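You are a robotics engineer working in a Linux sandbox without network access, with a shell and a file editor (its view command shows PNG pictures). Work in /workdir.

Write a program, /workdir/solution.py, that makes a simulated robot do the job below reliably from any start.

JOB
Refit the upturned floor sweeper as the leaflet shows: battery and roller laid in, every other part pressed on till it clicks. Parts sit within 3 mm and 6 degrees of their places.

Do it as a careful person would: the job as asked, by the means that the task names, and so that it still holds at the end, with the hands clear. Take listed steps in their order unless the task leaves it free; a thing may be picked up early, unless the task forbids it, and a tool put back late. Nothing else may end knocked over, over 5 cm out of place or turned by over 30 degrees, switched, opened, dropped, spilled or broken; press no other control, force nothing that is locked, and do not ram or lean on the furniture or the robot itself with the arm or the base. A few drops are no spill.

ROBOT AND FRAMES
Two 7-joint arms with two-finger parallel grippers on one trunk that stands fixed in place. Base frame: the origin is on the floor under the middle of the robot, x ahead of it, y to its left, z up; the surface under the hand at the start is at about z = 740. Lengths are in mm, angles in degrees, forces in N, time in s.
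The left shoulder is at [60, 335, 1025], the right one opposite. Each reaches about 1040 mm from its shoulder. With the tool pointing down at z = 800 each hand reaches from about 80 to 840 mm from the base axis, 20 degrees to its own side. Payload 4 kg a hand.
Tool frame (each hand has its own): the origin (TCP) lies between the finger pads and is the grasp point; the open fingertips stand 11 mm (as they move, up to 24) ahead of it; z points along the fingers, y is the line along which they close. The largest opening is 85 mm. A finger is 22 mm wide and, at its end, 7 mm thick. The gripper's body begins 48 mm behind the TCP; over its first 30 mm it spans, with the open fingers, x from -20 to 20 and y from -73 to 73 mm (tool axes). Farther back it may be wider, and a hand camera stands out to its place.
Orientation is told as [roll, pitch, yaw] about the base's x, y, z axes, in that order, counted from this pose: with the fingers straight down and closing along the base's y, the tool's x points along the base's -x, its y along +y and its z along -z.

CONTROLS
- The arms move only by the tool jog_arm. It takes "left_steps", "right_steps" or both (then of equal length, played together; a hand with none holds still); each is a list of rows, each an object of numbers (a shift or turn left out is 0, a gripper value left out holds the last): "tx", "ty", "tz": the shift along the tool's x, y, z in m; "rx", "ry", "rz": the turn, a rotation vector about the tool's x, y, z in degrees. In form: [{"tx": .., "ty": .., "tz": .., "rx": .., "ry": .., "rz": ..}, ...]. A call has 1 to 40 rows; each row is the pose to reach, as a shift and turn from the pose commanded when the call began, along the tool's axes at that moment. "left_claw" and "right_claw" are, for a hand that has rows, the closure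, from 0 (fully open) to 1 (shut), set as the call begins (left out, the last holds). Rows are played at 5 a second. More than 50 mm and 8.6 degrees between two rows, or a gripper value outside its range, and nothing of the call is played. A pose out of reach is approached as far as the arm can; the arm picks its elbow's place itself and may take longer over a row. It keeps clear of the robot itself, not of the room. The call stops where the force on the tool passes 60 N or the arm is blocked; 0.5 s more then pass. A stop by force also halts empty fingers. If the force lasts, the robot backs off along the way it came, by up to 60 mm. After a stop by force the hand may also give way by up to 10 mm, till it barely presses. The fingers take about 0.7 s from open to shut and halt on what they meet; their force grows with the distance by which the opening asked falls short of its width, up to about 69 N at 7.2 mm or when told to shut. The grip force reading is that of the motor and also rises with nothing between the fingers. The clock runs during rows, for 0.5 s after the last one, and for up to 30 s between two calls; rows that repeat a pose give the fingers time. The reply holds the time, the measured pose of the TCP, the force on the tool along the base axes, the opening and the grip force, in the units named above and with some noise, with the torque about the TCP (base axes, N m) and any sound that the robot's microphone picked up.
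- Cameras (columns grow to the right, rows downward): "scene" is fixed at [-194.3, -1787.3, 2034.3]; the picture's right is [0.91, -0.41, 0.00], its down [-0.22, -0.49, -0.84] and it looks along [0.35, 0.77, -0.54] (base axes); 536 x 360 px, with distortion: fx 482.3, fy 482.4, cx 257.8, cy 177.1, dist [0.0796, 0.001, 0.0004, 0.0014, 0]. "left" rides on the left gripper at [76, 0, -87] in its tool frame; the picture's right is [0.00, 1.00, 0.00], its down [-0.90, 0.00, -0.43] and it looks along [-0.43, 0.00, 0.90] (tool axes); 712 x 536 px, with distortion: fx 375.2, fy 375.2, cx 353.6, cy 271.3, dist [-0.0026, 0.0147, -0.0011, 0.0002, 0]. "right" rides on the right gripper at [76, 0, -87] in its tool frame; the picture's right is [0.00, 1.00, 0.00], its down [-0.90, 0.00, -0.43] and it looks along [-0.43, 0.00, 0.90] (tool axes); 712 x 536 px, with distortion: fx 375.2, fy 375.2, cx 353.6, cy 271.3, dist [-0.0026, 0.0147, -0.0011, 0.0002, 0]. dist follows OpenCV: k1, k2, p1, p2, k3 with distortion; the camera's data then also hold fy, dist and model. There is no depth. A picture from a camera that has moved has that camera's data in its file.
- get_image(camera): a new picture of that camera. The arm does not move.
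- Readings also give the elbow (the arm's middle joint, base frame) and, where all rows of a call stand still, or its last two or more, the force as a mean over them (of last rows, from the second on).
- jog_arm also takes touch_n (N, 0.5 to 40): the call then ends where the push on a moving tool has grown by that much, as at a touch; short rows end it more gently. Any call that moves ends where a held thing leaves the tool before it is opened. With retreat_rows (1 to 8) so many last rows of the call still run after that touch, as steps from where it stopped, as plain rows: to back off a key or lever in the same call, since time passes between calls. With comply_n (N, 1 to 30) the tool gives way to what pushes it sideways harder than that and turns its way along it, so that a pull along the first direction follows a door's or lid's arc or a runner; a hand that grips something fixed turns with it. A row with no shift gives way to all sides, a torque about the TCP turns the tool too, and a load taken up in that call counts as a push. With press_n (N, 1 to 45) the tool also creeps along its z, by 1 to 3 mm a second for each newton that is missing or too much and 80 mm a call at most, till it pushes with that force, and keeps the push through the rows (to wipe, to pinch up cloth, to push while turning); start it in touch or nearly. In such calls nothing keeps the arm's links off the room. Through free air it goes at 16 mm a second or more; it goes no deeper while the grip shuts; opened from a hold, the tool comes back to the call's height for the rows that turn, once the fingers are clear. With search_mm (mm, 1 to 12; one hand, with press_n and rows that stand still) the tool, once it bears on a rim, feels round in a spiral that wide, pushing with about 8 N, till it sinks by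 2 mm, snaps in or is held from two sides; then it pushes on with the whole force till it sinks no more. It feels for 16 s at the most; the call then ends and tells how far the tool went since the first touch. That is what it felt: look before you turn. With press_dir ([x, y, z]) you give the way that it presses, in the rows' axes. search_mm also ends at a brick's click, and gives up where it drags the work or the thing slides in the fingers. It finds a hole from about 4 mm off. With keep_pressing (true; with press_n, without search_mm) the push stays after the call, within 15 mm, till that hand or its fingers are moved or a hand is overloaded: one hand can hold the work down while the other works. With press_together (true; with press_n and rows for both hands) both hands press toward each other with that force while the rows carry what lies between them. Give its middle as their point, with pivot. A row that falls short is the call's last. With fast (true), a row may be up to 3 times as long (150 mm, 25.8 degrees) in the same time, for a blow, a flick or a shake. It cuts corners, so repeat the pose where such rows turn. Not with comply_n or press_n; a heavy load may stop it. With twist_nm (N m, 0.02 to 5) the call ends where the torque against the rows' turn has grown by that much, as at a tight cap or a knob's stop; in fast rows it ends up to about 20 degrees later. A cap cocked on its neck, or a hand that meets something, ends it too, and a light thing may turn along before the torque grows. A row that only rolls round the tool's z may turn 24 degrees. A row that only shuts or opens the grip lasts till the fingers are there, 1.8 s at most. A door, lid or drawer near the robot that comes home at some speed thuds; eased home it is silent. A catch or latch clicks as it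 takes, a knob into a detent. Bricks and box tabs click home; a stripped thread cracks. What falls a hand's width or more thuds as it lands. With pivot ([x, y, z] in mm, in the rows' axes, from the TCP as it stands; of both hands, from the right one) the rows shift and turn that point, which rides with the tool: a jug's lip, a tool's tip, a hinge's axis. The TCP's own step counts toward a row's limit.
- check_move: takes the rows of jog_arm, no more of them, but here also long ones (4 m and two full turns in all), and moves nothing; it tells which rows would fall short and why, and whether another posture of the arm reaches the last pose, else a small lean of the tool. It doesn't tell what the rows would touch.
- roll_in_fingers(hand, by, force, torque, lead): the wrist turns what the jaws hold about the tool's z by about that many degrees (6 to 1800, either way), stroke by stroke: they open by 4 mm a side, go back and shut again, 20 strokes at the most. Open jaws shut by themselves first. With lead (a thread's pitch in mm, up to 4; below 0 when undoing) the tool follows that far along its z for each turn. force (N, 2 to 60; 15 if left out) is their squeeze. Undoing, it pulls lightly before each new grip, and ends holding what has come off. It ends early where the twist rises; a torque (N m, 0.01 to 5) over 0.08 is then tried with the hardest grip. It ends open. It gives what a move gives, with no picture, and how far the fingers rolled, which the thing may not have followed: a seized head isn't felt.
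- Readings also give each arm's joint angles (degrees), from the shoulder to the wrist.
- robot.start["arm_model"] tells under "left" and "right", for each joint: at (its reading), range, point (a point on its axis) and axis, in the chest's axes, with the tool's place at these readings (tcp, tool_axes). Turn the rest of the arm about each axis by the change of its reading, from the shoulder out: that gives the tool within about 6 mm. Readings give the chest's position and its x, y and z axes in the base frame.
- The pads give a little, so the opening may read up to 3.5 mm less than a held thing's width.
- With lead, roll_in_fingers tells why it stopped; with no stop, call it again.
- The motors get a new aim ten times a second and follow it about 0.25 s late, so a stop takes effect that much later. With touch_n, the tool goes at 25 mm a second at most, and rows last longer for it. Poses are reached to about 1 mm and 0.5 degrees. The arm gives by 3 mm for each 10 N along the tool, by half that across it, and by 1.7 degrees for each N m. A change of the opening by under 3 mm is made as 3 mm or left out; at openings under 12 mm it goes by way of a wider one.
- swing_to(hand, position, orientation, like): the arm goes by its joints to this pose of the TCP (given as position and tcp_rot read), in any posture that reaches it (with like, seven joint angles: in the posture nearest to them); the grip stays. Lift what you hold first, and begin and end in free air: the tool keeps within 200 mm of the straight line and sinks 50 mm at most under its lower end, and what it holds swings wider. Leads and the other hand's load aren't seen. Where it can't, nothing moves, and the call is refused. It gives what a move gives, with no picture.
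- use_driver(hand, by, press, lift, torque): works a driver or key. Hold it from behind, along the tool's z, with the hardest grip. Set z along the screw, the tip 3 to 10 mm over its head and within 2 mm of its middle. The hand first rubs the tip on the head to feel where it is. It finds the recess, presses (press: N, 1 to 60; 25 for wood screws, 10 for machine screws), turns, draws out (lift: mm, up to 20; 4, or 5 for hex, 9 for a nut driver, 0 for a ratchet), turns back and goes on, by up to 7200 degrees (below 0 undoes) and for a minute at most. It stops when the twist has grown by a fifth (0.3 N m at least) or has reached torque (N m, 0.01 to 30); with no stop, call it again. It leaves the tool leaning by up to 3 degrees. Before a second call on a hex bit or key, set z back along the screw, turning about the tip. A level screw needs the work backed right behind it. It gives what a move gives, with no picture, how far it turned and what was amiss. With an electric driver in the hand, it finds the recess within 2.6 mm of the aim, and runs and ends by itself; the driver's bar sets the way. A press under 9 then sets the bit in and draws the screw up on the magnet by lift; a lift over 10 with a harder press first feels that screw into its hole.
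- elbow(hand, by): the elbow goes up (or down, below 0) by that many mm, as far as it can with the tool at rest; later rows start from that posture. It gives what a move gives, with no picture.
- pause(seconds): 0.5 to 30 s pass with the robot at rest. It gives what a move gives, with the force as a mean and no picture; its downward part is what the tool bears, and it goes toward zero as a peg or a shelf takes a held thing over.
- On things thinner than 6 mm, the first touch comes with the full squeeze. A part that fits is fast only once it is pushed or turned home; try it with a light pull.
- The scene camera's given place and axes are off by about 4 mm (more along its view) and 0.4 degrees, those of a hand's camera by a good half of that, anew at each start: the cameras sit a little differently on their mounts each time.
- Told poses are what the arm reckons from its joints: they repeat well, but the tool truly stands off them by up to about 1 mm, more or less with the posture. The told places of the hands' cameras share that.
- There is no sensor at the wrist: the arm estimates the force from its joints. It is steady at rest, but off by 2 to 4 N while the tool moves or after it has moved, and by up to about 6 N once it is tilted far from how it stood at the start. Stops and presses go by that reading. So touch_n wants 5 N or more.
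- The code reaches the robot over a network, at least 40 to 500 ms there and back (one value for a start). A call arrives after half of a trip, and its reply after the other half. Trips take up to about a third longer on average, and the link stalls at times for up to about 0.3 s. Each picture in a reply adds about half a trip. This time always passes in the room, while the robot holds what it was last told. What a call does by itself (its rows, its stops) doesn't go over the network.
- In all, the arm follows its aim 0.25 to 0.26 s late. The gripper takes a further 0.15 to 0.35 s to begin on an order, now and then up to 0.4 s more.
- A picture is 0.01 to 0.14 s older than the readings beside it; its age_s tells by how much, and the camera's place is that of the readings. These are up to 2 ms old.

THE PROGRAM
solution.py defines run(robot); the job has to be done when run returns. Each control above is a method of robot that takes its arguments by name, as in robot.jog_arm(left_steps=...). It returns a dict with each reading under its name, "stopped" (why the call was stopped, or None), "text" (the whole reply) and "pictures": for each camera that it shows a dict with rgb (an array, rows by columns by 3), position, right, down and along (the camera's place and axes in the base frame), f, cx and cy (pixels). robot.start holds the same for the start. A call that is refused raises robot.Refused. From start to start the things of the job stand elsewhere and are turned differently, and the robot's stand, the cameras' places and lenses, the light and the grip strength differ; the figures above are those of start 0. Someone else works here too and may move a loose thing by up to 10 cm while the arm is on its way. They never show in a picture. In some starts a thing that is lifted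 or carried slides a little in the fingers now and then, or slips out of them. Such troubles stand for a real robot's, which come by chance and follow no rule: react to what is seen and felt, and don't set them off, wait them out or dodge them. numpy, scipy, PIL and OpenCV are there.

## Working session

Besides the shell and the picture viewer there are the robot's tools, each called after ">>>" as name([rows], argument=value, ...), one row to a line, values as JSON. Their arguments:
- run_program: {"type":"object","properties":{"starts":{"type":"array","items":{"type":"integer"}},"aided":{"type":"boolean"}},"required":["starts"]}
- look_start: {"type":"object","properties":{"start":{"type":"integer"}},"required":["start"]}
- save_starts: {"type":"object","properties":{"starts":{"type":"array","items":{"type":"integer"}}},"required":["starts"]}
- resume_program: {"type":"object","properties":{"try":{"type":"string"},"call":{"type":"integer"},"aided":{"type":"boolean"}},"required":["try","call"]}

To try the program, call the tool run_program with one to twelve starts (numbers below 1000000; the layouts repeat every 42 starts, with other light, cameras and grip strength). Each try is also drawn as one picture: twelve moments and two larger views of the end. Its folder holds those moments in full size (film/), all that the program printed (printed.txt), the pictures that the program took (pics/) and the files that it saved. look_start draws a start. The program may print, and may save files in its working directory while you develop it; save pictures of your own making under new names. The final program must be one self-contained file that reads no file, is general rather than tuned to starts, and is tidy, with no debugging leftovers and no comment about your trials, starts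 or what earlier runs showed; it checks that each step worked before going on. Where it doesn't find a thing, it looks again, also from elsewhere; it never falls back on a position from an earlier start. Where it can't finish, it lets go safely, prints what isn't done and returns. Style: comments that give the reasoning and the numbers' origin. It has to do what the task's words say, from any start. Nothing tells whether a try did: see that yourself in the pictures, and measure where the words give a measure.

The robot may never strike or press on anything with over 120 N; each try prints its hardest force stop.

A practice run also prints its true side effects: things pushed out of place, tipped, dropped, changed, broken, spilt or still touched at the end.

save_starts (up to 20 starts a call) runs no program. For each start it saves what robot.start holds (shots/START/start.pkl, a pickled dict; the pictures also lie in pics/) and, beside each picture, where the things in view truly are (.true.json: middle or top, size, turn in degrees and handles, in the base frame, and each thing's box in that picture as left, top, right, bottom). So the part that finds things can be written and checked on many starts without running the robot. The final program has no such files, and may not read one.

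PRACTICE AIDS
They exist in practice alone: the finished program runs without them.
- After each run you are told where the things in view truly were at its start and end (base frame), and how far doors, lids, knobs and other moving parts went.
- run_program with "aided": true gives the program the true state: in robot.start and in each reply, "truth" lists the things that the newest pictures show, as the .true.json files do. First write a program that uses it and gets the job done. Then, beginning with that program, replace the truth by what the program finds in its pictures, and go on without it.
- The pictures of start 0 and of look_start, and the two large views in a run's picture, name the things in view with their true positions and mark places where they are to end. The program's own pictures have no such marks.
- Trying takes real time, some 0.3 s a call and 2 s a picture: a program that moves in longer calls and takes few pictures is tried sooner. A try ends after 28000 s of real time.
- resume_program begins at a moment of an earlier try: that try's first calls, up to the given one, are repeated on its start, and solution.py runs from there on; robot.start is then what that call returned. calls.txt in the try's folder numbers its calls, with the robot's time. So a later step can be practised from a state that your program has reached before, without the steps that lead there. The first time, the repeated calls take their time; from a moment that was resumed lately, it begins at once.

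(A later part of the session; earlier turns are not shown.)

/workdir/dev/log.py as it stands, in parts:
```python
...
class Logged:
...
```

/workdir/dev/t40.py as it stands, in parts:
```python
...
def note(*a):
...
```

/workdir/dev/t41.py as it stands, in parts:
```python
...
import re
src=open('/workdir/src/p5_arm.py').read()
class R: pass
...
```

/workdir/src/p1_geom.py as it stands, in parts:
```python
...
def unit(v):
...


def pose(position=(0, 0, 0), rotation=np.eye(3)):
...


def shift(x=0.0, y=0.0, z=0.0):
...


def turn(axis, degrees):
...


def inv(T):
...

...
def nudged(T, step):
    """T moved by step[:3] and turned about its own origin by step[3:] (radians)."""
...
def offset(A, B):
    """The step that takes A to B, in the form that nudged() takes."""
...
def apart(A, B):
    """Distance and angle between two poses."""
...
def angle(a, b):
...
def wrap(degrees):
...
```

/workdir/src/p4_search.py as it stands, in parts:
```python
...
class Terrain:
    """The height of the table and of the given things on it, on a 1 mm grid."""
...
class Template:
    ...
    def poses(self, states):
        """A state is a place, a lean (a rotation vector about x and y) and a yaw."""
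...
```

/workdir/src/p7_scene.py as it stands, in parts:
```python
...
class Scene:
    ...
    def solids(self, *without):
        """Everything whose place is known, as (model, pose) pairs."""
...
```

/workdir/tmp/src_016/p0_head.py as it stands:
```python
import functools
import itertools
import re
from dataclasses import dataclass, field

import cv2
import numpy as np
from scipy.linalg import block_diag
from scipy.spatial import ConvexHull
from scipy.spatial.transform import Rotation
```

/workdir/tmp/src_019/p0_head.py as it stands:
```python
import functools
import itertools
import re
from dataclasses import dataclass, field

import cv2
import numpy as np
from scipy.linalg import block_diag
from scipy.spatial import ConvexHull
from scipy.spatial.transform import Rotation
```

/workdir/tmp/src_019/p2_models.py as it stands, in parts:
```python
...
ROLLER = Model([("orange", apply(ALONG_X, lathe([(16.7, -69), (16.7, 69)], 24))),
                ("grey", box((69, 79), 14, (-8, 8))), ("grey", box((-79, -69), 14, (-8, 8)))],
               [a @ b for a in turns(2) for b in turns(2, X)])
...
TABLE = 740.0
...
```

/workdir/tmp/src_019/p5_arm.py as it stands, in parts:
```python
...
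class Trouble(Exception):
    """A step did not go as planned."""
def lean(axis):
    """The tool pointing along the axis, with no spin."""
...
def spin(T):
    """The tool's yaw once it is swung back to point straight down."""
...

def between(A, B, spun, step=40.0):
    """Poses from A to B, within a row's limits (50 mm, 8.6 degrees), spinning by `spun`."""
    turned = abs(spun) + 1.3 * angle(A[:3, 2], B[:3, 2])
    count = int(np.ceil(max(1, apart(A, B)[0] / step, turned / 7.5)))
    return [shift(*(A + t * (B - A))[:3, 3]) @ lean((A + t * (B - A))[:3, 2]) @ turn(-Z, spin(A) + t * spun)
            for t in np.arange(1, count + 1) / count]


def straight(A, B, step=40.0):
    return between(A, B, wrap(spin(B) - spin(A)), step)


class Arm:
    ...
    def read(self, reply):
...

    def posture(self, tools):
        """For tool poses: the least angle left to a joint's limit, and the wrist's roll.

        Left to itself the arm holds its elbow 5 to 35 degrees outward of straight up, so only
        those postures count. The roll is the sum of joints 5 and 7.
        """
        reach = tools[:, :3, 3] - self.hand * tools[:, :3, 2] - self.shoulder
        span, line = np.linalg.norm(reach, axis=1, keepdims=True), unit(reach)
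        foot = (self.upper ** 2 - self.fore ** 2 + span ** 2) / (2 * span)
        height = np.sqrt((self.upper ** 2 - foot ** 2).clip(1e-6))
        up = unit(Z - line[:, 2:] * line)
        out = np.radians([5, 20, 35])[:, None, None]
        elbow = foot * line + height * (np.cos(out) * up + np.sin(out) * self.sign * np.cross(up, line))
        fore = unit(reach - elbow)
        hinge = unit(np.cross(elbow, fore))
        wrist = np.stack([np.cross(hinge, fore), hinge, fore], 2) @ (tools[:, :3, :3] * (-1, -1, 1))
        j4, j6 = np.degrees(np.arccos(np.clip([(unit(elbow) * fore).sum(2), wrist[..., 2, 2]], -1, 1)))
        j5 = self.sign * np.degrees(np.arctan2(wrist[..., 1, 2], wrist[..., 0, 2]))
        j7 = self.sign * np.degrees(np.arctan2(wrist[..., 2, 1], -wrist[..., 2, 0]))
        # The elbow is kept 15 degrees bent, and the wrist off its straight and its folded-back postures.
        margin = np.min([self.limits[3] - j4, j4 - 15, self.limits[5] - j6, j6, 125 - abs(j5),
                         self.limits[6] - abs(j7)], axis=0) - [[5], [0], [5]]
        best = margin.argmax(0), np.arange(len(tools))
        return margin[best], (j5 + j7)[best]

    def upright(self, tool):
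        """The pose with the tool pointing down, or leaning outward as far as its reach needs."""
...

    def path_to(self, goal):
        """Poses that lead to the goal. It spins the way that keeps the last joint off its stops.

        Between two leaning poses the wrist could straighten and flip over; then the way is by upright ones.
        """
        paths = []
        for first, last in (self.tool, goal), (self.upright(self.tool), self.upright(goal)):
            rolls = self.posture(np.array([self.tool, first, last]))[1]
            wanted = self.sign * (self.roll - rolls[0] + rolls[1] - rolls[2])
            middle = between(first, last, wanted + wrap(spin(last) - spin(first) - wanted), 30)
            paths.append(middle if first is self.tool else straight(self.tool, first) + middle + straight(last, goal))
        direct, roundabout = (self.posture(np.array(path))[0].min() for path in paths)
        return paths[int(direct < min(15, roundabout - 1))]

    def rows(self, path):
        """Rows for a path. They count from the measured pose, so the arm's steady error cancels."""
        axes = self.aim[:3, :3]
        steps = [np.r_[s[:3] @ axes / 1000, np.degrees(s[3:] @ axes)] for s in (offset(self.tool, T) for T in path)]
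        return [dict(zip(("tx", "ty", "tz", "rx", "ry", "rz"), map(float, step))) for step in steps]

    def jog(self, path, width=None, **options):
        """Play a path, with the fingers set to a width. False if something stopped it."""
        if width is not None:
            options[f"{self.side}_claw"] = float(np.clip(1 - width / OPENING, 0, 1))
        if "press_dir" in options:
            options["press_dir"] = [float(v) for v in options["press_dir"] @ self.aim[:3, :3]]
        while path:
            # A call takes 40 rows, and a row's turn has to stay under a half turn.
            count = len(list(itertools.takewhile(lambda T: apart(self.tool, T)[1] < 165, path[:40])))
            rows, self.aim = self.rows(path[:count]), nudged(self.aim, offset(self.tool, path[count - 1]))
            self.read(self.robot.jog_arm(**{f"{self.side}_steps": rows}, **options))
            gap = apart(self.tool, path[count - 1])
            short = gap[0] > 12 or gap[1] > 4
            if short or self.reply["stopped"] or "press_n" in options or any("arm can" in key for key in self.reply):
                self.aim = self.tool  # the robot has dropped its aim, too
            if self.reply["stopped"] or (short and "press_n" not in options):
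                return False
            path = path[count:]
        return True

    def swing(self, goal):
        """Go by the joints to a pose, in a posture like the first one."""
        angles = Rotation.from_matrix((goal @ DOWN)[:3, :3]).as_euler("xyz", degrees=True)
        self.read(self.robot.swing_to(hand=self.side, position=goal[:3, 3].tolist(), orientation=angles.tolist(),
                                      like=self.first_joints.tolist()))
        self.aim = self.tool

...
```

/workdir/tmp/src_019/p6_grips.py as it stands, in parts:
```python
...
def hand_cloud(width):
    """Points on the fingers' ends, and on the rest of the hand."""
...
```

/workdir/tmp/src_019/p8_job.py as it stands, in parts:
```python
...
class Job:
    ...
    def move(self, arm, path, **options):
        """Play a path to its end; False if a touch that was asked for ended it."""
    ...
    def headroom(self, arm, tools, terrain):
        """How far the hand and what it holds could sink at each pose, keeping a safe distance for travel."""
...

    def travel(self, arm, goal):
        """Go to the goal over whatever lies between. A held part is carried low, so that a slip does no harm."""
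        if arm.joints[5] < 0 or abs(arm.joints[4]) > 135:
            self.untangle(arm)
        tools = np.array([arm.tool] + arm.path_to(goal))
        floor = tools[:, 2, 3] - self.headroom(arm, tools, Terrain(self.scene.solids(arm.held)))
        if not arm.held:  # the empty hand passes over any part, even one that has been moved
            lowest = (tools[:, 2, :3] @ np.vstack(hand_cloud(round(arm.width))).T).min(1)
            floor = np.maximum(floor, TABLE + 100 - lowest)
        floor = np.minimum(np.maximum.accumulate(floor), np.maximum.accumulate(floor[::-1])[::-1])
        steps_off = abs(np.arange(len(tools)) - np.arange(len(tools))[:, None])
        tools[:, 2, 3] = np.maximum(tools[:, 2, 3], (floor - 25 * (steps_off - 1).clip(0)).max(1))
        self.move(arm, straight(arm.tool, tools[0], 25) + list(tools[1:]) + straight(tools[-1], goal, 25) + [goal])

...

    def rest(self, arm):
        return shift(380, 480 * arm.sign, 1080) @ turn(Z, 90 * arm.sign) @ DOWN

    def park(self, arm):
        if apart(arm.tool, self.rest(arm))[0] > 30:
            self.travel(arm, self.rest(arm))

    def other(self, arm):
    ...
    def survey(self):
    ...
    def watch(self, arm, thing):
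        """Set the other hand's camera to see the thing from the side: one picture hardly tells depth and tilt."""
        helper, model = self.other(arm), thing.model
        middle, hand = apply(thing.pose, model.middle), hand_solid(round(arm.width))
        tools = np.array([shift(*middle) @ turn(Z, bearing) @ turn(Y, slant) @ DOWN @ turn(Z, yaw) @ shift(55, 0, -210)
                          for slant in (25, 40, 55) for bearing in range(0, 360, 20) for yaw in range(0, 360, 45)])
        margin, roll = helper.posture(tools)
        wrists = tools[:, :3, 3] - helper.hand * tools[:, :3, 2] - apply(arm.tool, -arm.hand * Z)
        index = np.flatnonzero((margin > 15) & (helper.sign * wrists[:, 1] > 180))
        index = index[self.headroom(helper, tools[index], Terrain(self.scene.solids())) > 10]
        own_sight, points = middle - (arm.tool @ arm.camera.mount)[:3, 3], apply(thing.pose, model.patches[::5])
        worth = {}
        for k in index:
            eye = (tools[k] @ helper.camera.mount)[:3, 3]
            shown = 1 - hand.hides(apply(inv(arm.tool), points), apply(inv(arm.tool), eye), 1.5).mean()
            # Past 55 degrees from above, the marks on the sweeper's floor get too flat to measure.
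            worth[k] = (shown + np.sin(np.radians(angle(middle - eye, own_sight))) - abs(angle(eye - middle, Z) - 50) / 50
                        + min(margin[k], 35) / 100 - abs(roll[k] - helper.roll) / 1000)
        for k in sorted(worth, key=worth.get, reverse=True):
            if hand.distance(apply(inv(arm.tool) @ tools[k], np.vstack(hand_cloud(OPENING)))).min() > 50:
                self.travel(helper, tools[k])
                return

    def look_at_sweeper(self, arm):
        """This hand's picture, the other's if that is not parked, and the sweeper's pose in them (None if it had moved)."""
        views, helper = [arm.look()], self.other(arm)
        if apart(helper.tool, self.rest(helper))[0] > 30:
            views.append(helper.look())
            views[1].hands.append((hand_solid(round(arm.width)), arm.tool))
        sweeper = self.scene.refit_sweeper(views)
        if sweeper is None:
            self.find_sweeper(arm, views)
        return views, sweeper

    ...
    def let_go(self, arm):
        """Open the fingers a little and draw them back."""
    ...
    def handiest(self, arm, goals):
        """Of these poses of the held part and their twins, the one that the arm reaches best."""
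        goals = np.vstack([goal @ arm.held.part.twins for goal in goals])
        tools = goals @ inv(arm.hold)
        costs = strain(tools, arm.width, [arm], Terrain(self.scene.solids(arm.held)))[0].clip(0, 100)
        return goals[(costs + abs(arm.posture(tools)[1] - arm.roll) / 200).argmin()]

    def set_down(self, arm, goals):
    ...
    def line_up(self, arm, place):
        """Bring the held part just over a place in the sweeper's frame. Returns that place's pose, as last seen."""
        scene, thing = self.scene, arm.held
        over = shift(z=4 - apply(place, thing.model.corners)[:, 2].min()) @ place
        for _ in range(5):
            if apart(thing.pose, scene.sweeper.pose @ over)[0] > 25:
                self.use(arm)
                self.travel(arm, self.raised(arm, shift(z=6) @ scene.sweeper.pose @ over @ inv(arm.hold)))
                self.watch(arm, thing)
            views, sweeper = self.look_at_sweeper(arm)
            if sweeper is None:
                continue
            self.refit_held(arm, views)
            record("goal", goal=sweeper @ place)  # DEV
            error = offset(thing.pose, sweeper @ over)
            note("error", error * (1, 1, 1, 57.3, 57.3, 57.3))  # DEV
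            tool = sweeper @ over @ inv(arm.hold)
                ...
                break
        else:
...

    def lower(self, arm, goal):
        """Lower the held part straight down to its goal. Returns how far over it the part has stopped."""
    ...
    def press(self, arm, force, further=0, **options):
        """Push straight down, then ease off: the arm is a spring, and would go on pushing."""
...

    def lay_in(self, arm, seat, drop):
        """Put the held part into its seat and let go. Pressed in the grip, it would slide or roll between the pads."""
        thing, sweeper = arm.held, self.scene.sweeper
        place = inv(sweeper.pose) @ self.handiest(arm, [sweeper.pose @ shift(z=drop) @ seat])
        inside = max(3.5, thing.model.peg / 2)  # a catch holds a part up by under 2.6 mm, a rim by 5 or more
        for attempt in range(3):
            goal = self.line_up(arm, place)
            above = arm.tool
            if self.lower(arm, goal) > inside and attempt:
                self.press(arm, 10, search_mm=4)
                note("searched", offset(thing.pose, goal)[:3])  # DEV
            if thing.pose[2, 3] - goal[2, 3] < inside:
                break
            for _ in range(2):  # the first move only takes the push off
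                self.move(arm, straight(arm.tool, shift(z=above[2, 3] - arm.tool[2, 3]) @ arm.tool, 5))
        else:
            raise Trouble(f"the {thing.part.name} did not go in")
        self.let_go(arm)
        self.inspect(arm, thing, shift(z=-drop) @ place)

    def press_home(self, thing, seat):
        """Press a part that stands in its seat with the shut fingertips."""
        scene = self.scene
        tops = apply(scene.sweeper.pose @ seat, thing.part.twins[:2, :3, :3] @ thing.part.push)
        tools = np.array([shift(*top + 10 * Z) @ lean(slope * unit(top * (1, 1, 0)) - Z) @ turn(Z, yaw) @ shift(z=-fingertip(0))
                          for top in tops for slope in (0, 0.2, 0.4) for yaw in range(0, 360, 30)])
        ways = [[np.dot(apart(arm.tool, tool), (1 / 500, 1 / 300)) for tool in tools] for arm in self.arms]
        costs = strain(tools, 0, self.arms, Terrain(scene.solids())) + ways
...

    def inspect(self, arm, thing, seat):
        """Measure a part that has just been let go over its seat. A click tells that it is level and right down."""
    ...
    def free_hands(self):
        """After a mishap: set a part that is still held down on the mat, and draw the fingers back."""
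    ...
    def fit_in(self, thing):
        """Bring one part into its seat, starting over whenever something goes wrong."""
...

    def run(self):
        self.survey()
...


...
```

```bash
cd /workdir && python - <<'EOF'
def edit(p,*pairs):
    s=open(p).read()
    for old,new in pairs:
        assert s.count(old)==1,(p,old,s.count(old))
        s=s.replace(old,new)
    open(p,'w').write(s)
def cut(p,a,b,new):
    s=open(p).read(); i=s.index(a); j=s.index(b,i) if b else len(s); open(p,'w').write(s[:i]+new+s[j:])
open('dev/ed.py','w').write('''def edit(p,*pairs):
    s=open(p).read()
    for old,new in pairs:
        assert s.count(old)==1,(p,old,s.count(old))
        s=s.replace(old,new)
    open(p,'w').write(s)
def cut(p,a,b,new):
    s=open(p).read(); i=s.index(a); j=s.index(b,i) if b else len(s); open(p,'w').write(s[:i]+new+s[j:])
''')
P='src/p5_arm.py'
cut(P,'def between(','def straight(','''def between(A, B, spun, step=40.0, bow=0 * X):
    """Poses from A to B, within a row's limits (50 mm, 8.6 degrees), spinning by `spun` and bowed by a vector."""
    turned = abs(spun) + 1.3 * angle(A[:3, 2], B[:3, 2])
    count = int(np.ceil(max(1, (apart(A, B)[0] + 2 * np.linalg.norm(bow)) / step, turned / 7.5)))
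    return [shift(*(A + t * (B - A))[:3, 3] + 4 * t * (1 - t) * bow) @ lean((A + t * (B - A))[:3, 2]) @ turn(-Z, spin(A) + t * spun)
            for t in np.arange(1, count + 1) / count]


''')
cut(P,'    def path_to(','    def rows(','''    def ways_to(self, goal):
        """Paths to the goal: straight or bowed toward the shoulder, and also by way of upright poses.

        Between two leaning poses the wrist could straighten and flip over. Each path spins the way
        that keeps the last joint off its stops.
        """
        inward = unit((self.shoulder - (self.tool + goal)[:3, 3] / 2) * (1, 1, 0)) * min(apart(self.tool, goal)[0], 500)
        for first, last in (self.tool, goal), (self.upright(self.tool), self.upright(goal)):
            rolls = self.posture(np.array([self.tool, first, last]))[1]
            wanted = self.sign * (self.roll - rolls[0] + rolls[1] - rolls[2])
            for bow in 0, 0.16, 0.32:
                middle = between(first, last, wanted + wrap(spin(last) - spin(first) - wanted), 30, bow * inward)
                yield middle if first is self.tool else straight(self.tool, first) + middle + straight(last, goal)

''')
edit(P,("125 - abs(j5)","115 - abs(j5)"),
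("""        Left to itself the arm holds its elbow 5 to 35 degrees outward of straight up, so only
        those postures count. The roll is the sum of joints 5 and 7.""","""        The arm picks its elbow's place itself, and can be relied on to find one 5 to 35 degrees
        outward of straight up. The roll is the sum of joints 5 and 7."""),
("""            rows, self.aim = self.rows(path[:count]), nudged(self.aim, offset(self.tool, path[count - 1]))
            self.read(self.robot.jog_arm(**{f"{self.side}_steps": rows}, **options))
            gap = apart(self.tool, path[count - 1])
            short = gap[0] > 12 or gap[1] > 4
            if short or self.reply["stopped"] or "press_n" in options or any("arm can" in key for key in self.reply):
                self.aim = self.tool  # the robot has dropped its aim, too
""","""            aim = nudged(self.aim, offset(self.tool, path[count - 1]))
            self.command(self.robot.jog_arm, **{f"{self.side}_steps": self.rows(path[:count])}, **options)
            gap = apart(self.tool, path[count - 1])
            short = gap[0] > 12 or gap[1] > 4
            dropped = short or self.reply["stopped"] or "press_n" in options or any("arm can" in key for key in self.reply)
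            self.aim = self.tool if dropped else aim  # after such calls the robot, too, counts from where it stands
"""),
("""        self.read(self.robot.swing_to(hand=self.side, position=goal[:3, 3].tolist(), orientation=angles.tolist(),
                                      like=self.first_joints.tolist()))
""","""        self.command(self.robot.swing_to, hand=self.side, position=goal[:3, 3].tolist(), orientation=angles.tolist(),
                     like=self.first_joints.tolist())
"""),
("""    def posture(self, tools):""","""    def command(self, control, **arguments):
        try:
            self.read(control(**arguments))
        except self.robot.Refused as refusal:
            raise Trouble(f"the {self.side} arm refused a move: {refusal}") from None

    def posture(self, tools):"""))
P='src/p8_job.py'
cut(P,'    def travel(','    def rest(','''    def lifted(self, arm, path, terrain):
        """A path raised in one arch over what lies under it. A held part stays low, so that a slip does no harm."""
        tools = np.array([arm.tool] + path)
        floor = tools[:, 2, 3] - self.headroom(arm, tools, terrain)
        if not arm.held:  # the empty hand passes over any part, even one that has been moved
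            lowest = (tools[:, 2, :3] @ np.vstack(hand_cloud(round(arm.width))).T).min(1)
            floor = np.maximum(floor, TABLE + 100 - lowest)
        floor = np.minimum(np.maximum.accumulate(floor), np.maximum.accumulate(floor[::-1])[::-1])
        steps_off = abs(np.arange(len(tools)) - np.arange(len(tools))[:, None])
        tools[:, 2, 3] = np.maximum(tools[:, 2, 3], (floor - 25 * (steps_off - 1).clip(0)).max(1))
        return tools

    def travel(self, arm, goal):
        """Go to the goal by a way that is short and low, and keeps the joints off their limits."""
        if abs(arm.joints[4]) > 135:
            self.untangle(arm)
        terrain = Terrain(self.scene.solids(arm.held))
        tools = min((self.lifted(arm, path, terrain) for path in arm.ways_to(goal)),
                    key=lambda tools: len(tools) / 4 + tools[:, 2, 3].max() / 10 - min(15, arm.posture(tools[1:])[0].min()))
        self.move(arm, straight(arm.tool, tools[0], 25) + list(tools[1:]) + straight(tools[-1], goal, 25) + [goal])

    def untangle(self, arm):
        """Bring an arm whose wrist has flipped over back to its usual posture, high over everything."""
        note("UNTANGLE", arm.joints)  # DEV
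        back = unit((arm.shoulder - arm.tool[:3, 3]) * (1, 1, 0)) * (np.linalg.norm(arm.shoulder - arm.tool[:3, 3]) > 650)
        arm.jog(straight(arm.tool, shift(*100 * back + (1100 - arm.tool[2, 3]) * Z) @ arm.tool))
        try:
            arm.swing(self.rest(arm))
        except Trouble:  # a swing that turns the tool less is more easily found
            arm.jog(straight(arm.tool, arm.upright(arm.tool)))
            arm.swing(arm.upright(arm.tool))

''')
edit(P,("""            worth[k] = (shown + np.sin(np.radians(angle(middle - eye, own_sight))) - abs(angle(eye - middle, Z) - 50) / 50
                        + min(margin[k], 35) / 100 - abs(roll[k] - helper.roll) / 1000)
""","""            # A sight along the line on which the fingers close shows best how far the part has slid between them.
            worth[k] = (shown + np.sin(np.radians(angle(middle - eye, own_sight))) - abs(angle(eye - middle, Z) - 50) / 50
                        + 0.8 * min(abs(unit(middle - eye) @ arm.tool[:3, 1]), 0.6)
                        + min(margin[k], 35) / 100 - abs(roll[k] - helper.roll) / 1000)
"""),
("""    def park(self, arm):
        if apart(arm.tool, self.rest(arm))[0] > 30:
""","""    def parked(self, arm):
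        return apart(arm.tool, self.rest(arm))[0] < 30

    def park(self, arm):
        if not self.parked(arm):
"""),
("        if apart(helper.tool, self.rest(helper))[0] > 30:\n","        if not self.parked(helper):\n"),
("""@ over @ inv(arm.hold)))
                self.watch(arm, thing)
""","""@ over @ inv(arm.hold)))
            if self.parked(self.other(arm)):
                self.watch(arm, thing)
"""),
("""        return goals[(costs + abs(arm.posture(tools)[1] - arm.roll) / 200).argmin()]
""","""        way = np.linalg.norm(tools[:, :3, 3] - arm.tool[:3, 3], axis=1) / 300 + abs(arm.posture(tools)[1] - arm.roll) / 200
        return goals[(costs + way).argmin()]
"""))
cut(P,'    def lay_in(','    def press_home(','''    def lay_in(self, arm, seat, drop):
        """Put the held part into its seat and let go. Pressed in the grip, it would slide or roll between the pads."""
        thing, sweeper = arm.held, self.scene.sweeper
        place = inv(sweeper.pose) @ self.handiest(arm, [sweeper.pose @ shift(z=drop) @ seat])
        inside = max(3.5, thing.model.peg / 2)  # a catch holds a part up by under 3.3 mm, a rim by 4 or more
        aside = np.zeros(3)
        # The roller has 0.5 mm to spare and no chamfer, and a search tips it in the grip: it is shifted by feel first.
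        for searching in [False] * (4 if thing.model is ROLLER else 1) + [True] * 2:
            goal = self.line_up(arm, shift(*aside * (not searching)) @ place)
            above = arm.tool
            if self.lower(arm, goal) > inside and searching:
                self.press(arm, 10, search_mm=4)
                note("searched", offset(thing.pose, goal)[:3])  # DEV
            if thing.pose[2, 3] - goal[2, 3] < inside:
                break
            # An end that lands on the rim tips the tool by about a degree; if none does, both have missed sideways.
            tipped = np.degrees(offset(above, arm.tool)[3:] @ sweeper.pose[:3, 1])
            aside += 0.9 * np.sign(tipped) * X if abs(tipped) > 0.35 else (0.8 if aside[1] <= 0 else -1.6) * Y
            note("tipped", tipped, aside)  # DEV
            for _ in range(2):  # the first move only takes the push off
                self.move(arm, straight(arm.tool, shift(*(above - arm.tool)[2, 3] * Z) @ arm.tool, 5))
        else:
            raise Trouble(f"the {thing.part.name} did not go in")
        self.let_go(arm)
        self.inspect(arm, thing, shift(z=-drop) @ place)

''')
cut(P,'    def run(self):',None,'''    def give_up(self):
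        """Leave everything at rest and the hands clear, as far as they still move."""
        with suppress(Trouble):
            self.free_hands()
        for arm in self.arms:
            with suppress(Trouble):
                if arm.held:  # with no way to a free spot, it is set down where it is
                    self.lower(arm, shift(z=TABLE - arm.held.pose[2, 3]) @ arm.held.pose)
                    self.let_go(arm)
                self.park(arm)

    def run(self):
        try:
            self.survey()
            for thing in self.scene.parts:
                self.fit_in(thing)
            for arm in self.arms:
                self.park(arm)
        except Trouble as trouble:
            self.give_up()
            left = [thing.part.name for thing in self.scene.parts if thing.seat is None]
            print(f"Not done: {trouble}. Still to be fitted: {', '.join(left) or 'nothing'}.")


def run(robot):
    robot = Logged(robot)  # DEV
    Job(robot).run()
''')
edit('src/p0_head.py',("import re\n","import re\nfrom contextlib import suppress\n"))
EOF
dev/build.sh; cat dev/x4.py
```

```text
1866 solution.py

def run(robot):
    def rpy(p,r): return pose(p,Rotation.from_euler('xyz',r,degrees=True).as_matrix())
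    arm=Arm.__new__(Arm); arm.robot=robot; arm.side='left'; arm.sign=1; arm.sounds=[]
    arm.read(robot.start); arm.aim=arm.tool
    def show(tag):
        r=arm.reply; print(tag, r['left_position'], r['left_tcp_rot'], r['left_contact_force'], r['left_moment'], r['left_width'], r['stopped'], r.get('heard'))
    def truth():
        print([ (t['name'],t['centre'],t['yaw']) for t in robot.get_image(camera='left')['truth'] if 'side' in t['name'] or 'floor' in t['name']])
    truth()
    hub=shift(665.8,66.7,0)
    G=hub@turn(Z,-8)@inv(hub)@rpy([672.8,66.7,836],[0,0,179.3])@DOWN
    arm.jog(straight(arm.tool,shift(z=25)@G,15)+[shift(z=25)@G]*2,width=38); show('over')
    arm.jog(straight(arm.tool,G,5)+[G],touch_n=10); show('down')
    arm.jog([arm.tool],width=0); show('shut')
    for k in range(4):
        arm.jog([hub@turn(Z,2.5)@inv(hub)@arm.tool]*2); show('turn')
    arm.jog([arm.tool],width=38); show('open')
    arm.jog(straight(arm.tool,shift(z=50)@arm.tool,15),width=85); truth()
    # harder press by position on the hub
    P=rpy([665.8,66.7,822+24.2+10],[0,0,179.3])@DOWN
    arm.jog(straight(arm.tool,P,10)+[P]*3,width=0); show('over')
    arm.jog(straight(arm.tool,shift(z=-14)@P,3),touch_n=8); show('touch')
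    arm.jog([arm.tool]*8,press_n=45,press_dir=-Z); show('press')
    for k in range(3):
        arm.jog([shift(z=-4)@arm.tool]*3); show('more')
    arm.jog([arm.tool]*8,press_n=4,press_dir=-Z); show('ease')
    arm.jog(straight(arm.tool,shift(z=50)@arm.tool,15),width=85); show('up'); truth()
```

>>> run_program(starts=[46,48,49,50,51,55,56,64], aided=true)

```text
start 46: the program ran to its end; ended at 266 s after 94 calls; force stops 0; side effects: none; picture: runs/019_start46/film.png
truly, at the start (base frame, mm): floor sweeper middle [513.0, 3.0, 775.0], turned -92.0 degrees; battery pack middle [628.0, 274.0, 776.0], turned -96.0 degrees; brush roller middle [615.0, 546.0, 757.0], turned 141.0 degrees; battery cover middle [623.0, -243.0, 761.0], turned -92.0 degrees; roller guard middle [478.0, -341.0, 759.0], turned -2.0 degrees; drive unit middle [389.0, 299.0, 779.0], turned 149.0 degrees; side brush middle [537.0, 284.0, 759.0], turned -96.0 degrees; drive unit middle [415.0, -238.0, 779.0], turned 127.0 degrees; side brush middle [531.0, -241.0, 759.0], turned -92.0 degrees; ball castor middle [636.0, 371.0, 763.0], turned -96.0 degrees; roller board middle [530.0, 320.0, 749.0], turned -96.0 degrees; guard board middle [520.0, -280.0, 749.0], turned -92.0 degrees
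truly, at the end (base frame, mm): floor sweeper middle [513.0, 3.0, 775.0], turned -92.0 degrees; brush roller middle [498.0, 3.0, 809.0], turned -92.0 degrees; battery cover middle [573.0, 1.0, 814.0], turned -92.0 degrees; roller guard middle [478.0, -341.0, 759.0], turned -2.0 degrees; drive unit middle [389.0, 299.0, 779.0], turned 148.0 degrees; side brush middle [537.0, 284.0, 759.0], turned -96.0 degrees; ball castor middle [636.0, 371.0, 763.0], turned -96.0 degrees; roller board middle [530.0, 320.0, 749.0], turned -96.0 degrees; guard board middle [520.0, -280.0, 749.0], turned -92.0 degrees
Not done: the roller would not go into its place. Still to be fitted: roller, roller guard, drive unit, drive unit, ball castor, side brush, side brush.

start 48: the program ran to its end; ended at 678 s after 314 calls; force stops 0; side effects: none; picture: runs/019_start48/film.png
truly, at the start (base frame, mm): floor sweeper middle [499.0, 25.0, 775.0], turned 177.0 degrees; battery pack middle [633.0, 275.0, 776.0], turned -90.0 degrees; brush roller middle [419.0, 380.0, 775.0], turned 76.0 degrees; battery cover middle [643.0, -223.0, 761.0], turned -92.0 degrees; roller guard middle [498.0, -321.0, 759.0], turned -2.0 degrees; drive unit middle [405.0, 236.0, 779.0], turned 173.0 degrees; side brush middle [541.0, 275.0, 759.0], turned -90.0 degrees; drive unit middle [417.0, -246.0, 779.0], turned 163.0 degrees; side brush middle [552.0, -220.0, 759.0], turned -92.0 degrees; ball castor middle [630.0, 372.0, 763.0], turned -90.0 degrees; roller board middle [530.0, 310.0, 749.0], turned -90.0 degrees; guard board middle [540.0, -260.0, 749.0], turned -92.0 degrees
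truly, at the end (base frame, mm): floor sweeper middle [500.0, 25.0, 775.0], turned 177.0 degrees; brush roller middle [501.0, 39.0, 802.0], turned 177.0 degrees; battery cover middle [496.0, -35.0, 814.0], turned 176.0 degrees; roller guard middle [501.0, 39.0, 812.0], turned -3.0 degrees; drive unit middle [613.0, 18.0, 806.0], turned -3.0 degrees; side brush middle [404.0, -68.0, 812.0], turned 177.0 degrees; drive unit middle [387.0, 32.0, 806.0], turned -4.0 degrees; side brush middle [594.0, -64.0, 812.0], turned -64.0 degrees; ball castor middle [492.0, -96.0, 815.0], turned -120.0 degrees; roller board middle [530.0, 310.0, 749.0], turned -90.0 degrees; guard board middle [540.0, -260.0, 749.0], turned -92.0 degrees

start 49: the program ran to its end; ended at 668 s after 302 calls; force stops 0; side effects: none; picture: runs/019_start49/film.png
truly, at the start (base frame, mm): floor sweeper middle [610.0, -34.0, 775.0], turned -91.0 degrees; battery pack middle [731.0, 218.0, 776.0], turned -100.0 degrees; brush roller middle [617.0, 362.0, 775.0], turned 174.0 degrees; battery cover middle [724.0, -271.0, 761.0], turned -86.0 degrees; roller guard middle [540.0, -426.0, 759.0], turned 137.0 degrees; drive unit middle [519.0, 263.0, 779.0], turned 102.0 degrees; side brush middle [640.0, 234.0, 759.0], turned -100.0 degrees; drive unit middle [490.0, -290.0, 779.0], turned -176.0 degrees; side brush middle [633.0, -278.0, 759.0], turned -86.0 degrees; ball castor middle [736.0, 359.0, 762.0], turned 38.0 degrees; guard board middle [625.0, -319.0, 749.0], turned -86.0 degrees; roller board middle [635.0, 270.0, 749.0], turned -100.0 degrees
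truly, at the end (base frame, mm): floor sweeper middle [613.0, -34.0, 775.0], turned -91.0 degrees; brush roller middle [598.0, -33.0, 802.0], turned -91.0 degrees; battery cover middle [673.0, -35.0, 814.0], turned -91.0 degrees; roller guard middle [599.0, -34.0, 812.0], turned -91.0 degrees; drive unit middle [615.0, 79.0, 806.0], turned 89.0 degrees; side brush middle [697.0, 45.0, 812.0], turned 148.0 degrees; drive unit middle [610.0, -147.0, 806.0], turned -92.0 degrees; side brush middle [709.0, -126.0, 812.0], turned -91.0 degrees; ball castor middle [733.0, -37.0, 815.0], turned 33.0 degrees; guard board middle [625.0, -319.0, 749.0], turned -86.0 degrees
truly, parts that move: pizza box right front ear turns from 90 (shut) to 0 (open) degrees: -0 at the start, -0 to -0 on the way, -0 at the end

start 50: the program ran to its end; ended at 849 s after 338 calls; force stops 0; side effects: none; picture: runs/019_start50/film.png
truly, at the start (base frame, mm): floor sweeper middle [607.0, 109.0, 775.0], turned -94.0 degrees; battery pack middle [671.0, 358.0, 776.0], turned -94.0 degrees; brush roller middle [557.0, 456.0, 775.0], turned 172.0 degrees; battery cover middle [673.0, -143.0, 761.0], turned -93.0 degrees; roller guard middle [526.0, -237.0, 759.0], turned -3.0 degrees; drive unit middle [429.0, 345.0, 779.0], turned 123.0 degrees; side brush middle [579.0, 365.0, 759.0], turned -94.0 degrees; drive unit middle [662.0, -257.0, 779.0], turned -62.0 degrees; side brush middle [582.0, -138.0, 759.0], turned -93.0 degrees; ball castor middle [675.0, 455.0, 763.0], turned -94.0 degrees; guard board middle [569.0, -177.0, 749.0], turned -93.0 degrees; roller board middle [571.0, 400.0, 749.0], turned -94.0 degrees
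truly, at the end (base frame, mm): floor sweeper middle [608.0, 110.0, 775.0], turned -94.0 degrees; brush roller middle [595.0, 111.0, 802.0], turned -94.0 degrees; battery cover middle [668.0, 106.0, 814.0], turned -94.0 degrees; roller guard middle [594.0, 111.0, 812.0], turned 86.0 degrees; drive unit middle [616.0, 222.0, 806.0], turned 87.0 degrees; side brush middle [713.0, 193.0, 812.0], turned -94.0 degrees; drive unit middle [601.0, -3.0, 806.0], turned -94.0 degrees; side brush middle [684.0, 5.0, 812.0], turned 147.0 degrees; ball castor middle [729.0, 101.0, 815.0], turned -117.0 degrees; roller board middle [571.0, 400.0, 749.0], turned -94.0 degrees

start 51: the program ran to its end; ended at 681 s after 286 calls; force stops 0; side effects: none; picture: runs/019_start51/film.png
truly, at the start (base frame, mm): floor sweeper middle [641.0, 8.0, 775.0], turned -87.0 degrees; battery pack middle [730.0, 255.0, 776.0], turned -100.0 degrees; brush roller middle [575.0, 416.0, 775.0], turned -177.0 degrees; battery cover middle [751.0, -230.0, 761.0], turned -88.0 degrees; roller guard middle [613.0, -337.0, 759.0], turned 2.0 degrees; drive unit middle [514.0, 341.0, 779.0], turned 87.0 degrees; side brush middle [639.0, 271.0, 759.0], turned -100.0 degrees; drive unit middle [744.0, -331.0, 779.0], turned -135.0 degrees; side brush middle [660.0, -233.0, 759.0], turned -88.0 degrees; ball castor middle [744.0, 352.0, 763.0], turned -100.0 degrees; guard board middle [651.0, -274.0, 749.0], turned -88.0 degrees; roller board middle [635.0, 307.0, 749.0], turned -100.0 degrees
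truly, at the end (base frame, mm): floor sweeper middle [650.0, 9.0, 775.0], turned -87.0 degrees; brush roller middle [636.0, 8.0, 802.0], turned -87.0 degrees; battery cover middle [710.0, 13.0, 814.0], turned -87.0 degrees; roller guard middle [636.0, 9.0, 812.0], turned 93.0 degrees; drive unit middle [644.0, 122.0, 806.0], turned 93.0 degrees; side brush middle [744.0, 104.0, 812.0], turned -88.0 degrees; drive unit middle [656.0, -103.0, 806.0], turned -87.0 degrees; side brush middle [753.0, -76.0, 812.0], turned -88.0 degrees; ball castor middle [771.0, 16.0, 815.0], turned -110.0 degrees

start 55: the program ran to its end; ended at 809 s after 308 calls; force stops 0; side effects: none; picture: runs/019_start55/film.png
truly, at the start (base frame, mm): floor sweeper middle [535.0, -15.0, 775.0], turned -90.0 degrees; battery pack middle [621.0, 228.0, 776.0], turned -91.0 degrees; brush roller middle [363.0, 466.0, 757.0], turned -142.0 degrees; battery cover middle [627.0, -275.0, 761.0], turned -86.0 degrees; roller guard middle [492.0, -386.0, 759.0], turned 4.0 degrees; drive unit middle [374.0, 258.0, 779.0], turned 147.0 degrees; side brush middle [529.0, 230.0, 759.0], turned -91.0 degrees; drive unit middle [643.0, -387.0, 779.0], turned -59.0 degrees; side brush middle [536.0, -281.0, 759.0], turned -86.0 degrees; ball castor middle [586.0, 423.0, 757.0], turned 101.0 degrees; guard board middle [528.0, -321.0, 749.0], turned -86.0 degrees; roller board middle [519.0, 265.0, 749.0], turned -91.0 degrees; sweeper leaflet middle [837.0, -6.0, 873.0], turned -94.0 degrees
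truly, at the end (base frame, mm): floor sweeper middle [536.0, -15.0, 775.0], turned -90.0 degrees; brush roller middle [521.0, -15.0, 802.0], turned -90.0 degrees; battery cover middle [596.0, -15.0, 814.0], turned -90.0 degrees; roller guard middle [522.0, -15.0, 812.0], turned 90.0 degrees; drive unit middle [535.0, 98.0, 806.0], turned 90.0 degrees; side brush middle [634.0, 75.0, 812.0], turned -90.0 degrees; drive unit middle [536.0, -128.0, 806.0], turned 90.0 degrees; side brush middle [635.0, -105.0, 812.0], turned -90.0 degrees; ball castor middle [657.0, -15.0, 815.0], turned -17.0 degrees; guard board middle [528.0, -321.0, 749.0], turned -86.0 degrees; roller board middle [519.0, 265.0, 749.0], turned -91.0 degrees

start 56: the program ran to its end; ended at 804 s after 375 calls; force stops 0; side effects: none; picture: runs/019_start56/film.png
truly, at the start (base frame, mm): floor sweeper middle [593.0, 102.0, 775.0], turned -88.0 degrees; battery pack middle [675.0, 386.0, 776.0], turned -88.0 degrees; brush roller middle [508.0, 593.0, 757.0], turned -171.0 degrees; battery cover middle [682.0, -130.0, 761.0], turned -90.0 degrees; roller guard middle [543.0, -281.0, 757.0], turned 152.0 degrees; drive unit middle [451.0, 324.0, 779.0], turned -129.0 degrees; side brush middle [583.0, 382.0, 759.0], turned -88.0 degrees; drive unit middle [464.0, -132.0, 779.0], turned -25.0 degrees; side brush middle [591.0, -130.0, 759.0], turned -90.0 degrees; ball castor middle [668.0, 483.0, 763.0], turned -88.0 degrees; roller board middle [571.0, 417.0, 749.0], turned -88.0 degrees; guard board middle [580.0, -170.0, 749.0], turned -90.0 degrees
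truly, at the end (base frame, mm): floor sweeper middle [605.0, 112.0, 775.0], turned -86.0 degrees; brush roller middle [591.0, 110.0, 802.0], turned -86.0 degrees; battery cover middle [665.0, 116.0, 814.0], turned -86.0 degrees; roller guard middle [591.0, 110.0, 812.0], turned -86.0 degrees; drive unit middle [596.0, 224.0, 806.0], turned -86.0 degrees; side brush middle [696.0, 209.0, 812.0], turned -86.0 degrees; drive unit middle [614.0, -1.0, 806.0], turned -86.0 degrees; side brush middle [710.0, 29.0, 812.0], turned -85.0 degrees; ball castor middle [726.0, 121.0, 815.0], turned -97.0 degrees; roller board middle [571.0, 417.0, 749.0], turned -87.0 degrees
truly, parts that move: pizza box right front ear turns from 90 (shut) to 0 (open) degrees: -0 at the start, -0 to -0 on the way, -0 at the end

start 64: the program ran to its end; ended at 675 s after 281 calls; force stops 0; side effects: none; picture: runs/019_start64/film.png
truly, at the start (base frame, mm): floor sweeper middle [543.0, 110.0, 775.0], turned -90.0 degrees; battery pack middle [625.0, 389.0, 776.0], turned -85.0 degrees; brush roller middle [523.0, 465.0, 775.0], turned 1.0 degrees; battery cover middle [654.0, -133.0, 761.0], turned -90.0 degrees; roller guard middle [512.0, -235.0, 759.0], turned 0.0 degrees; drive unit middle [390.0, 321.0, 779.0], turned -131.0 degrees; side brush middle [533.0, 381.0, 759.0], turned -85.0 degrees; drive unit middle [415.0, -153.0, 779.0], turned 171.0 degrees; side brush middle [563.0, -133.0, 759.0], turned -90.0 degrees; ball castor middle [687.0, 514.0, 759.0], turned -118.0 degrees; guard board middle [552.0, -173.0, 749.0], turned -90.0 degrees; roller board middle [520.0, 415.0, 749.0], turned -85.0 degrees
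truly, at the end (base frame, mm): floor sweeper middle [544.0, 111.0, 775.0], turned -90.0 degrees; brush roller middle [530.0, 110.0, 802.0], turned -90.0 degrees; battery cover middle [604.0, 110.0, 814.0], turned -90.0 degrees; roller guard middle [530.0, 111.0, 812.0], turned 90.0 degrees; drive unit middle [544.0, 224.0, 806.0], turned -90.0 degrees; side brush middle [643.0, 200.0, 812.0], turned -90.0 degrees; drive unit middle [544.0, -2.0, 806.0], turned -90.0 degrees; side brush middle [642.0, 20.0, 812.0], turned -90.0 degrees; ball castor middle [665.0, 110.0, 815.0], turned -133.0 degrees; roller board middle [520.0, 415.0, 749.0], turned -85.0 degrees
```

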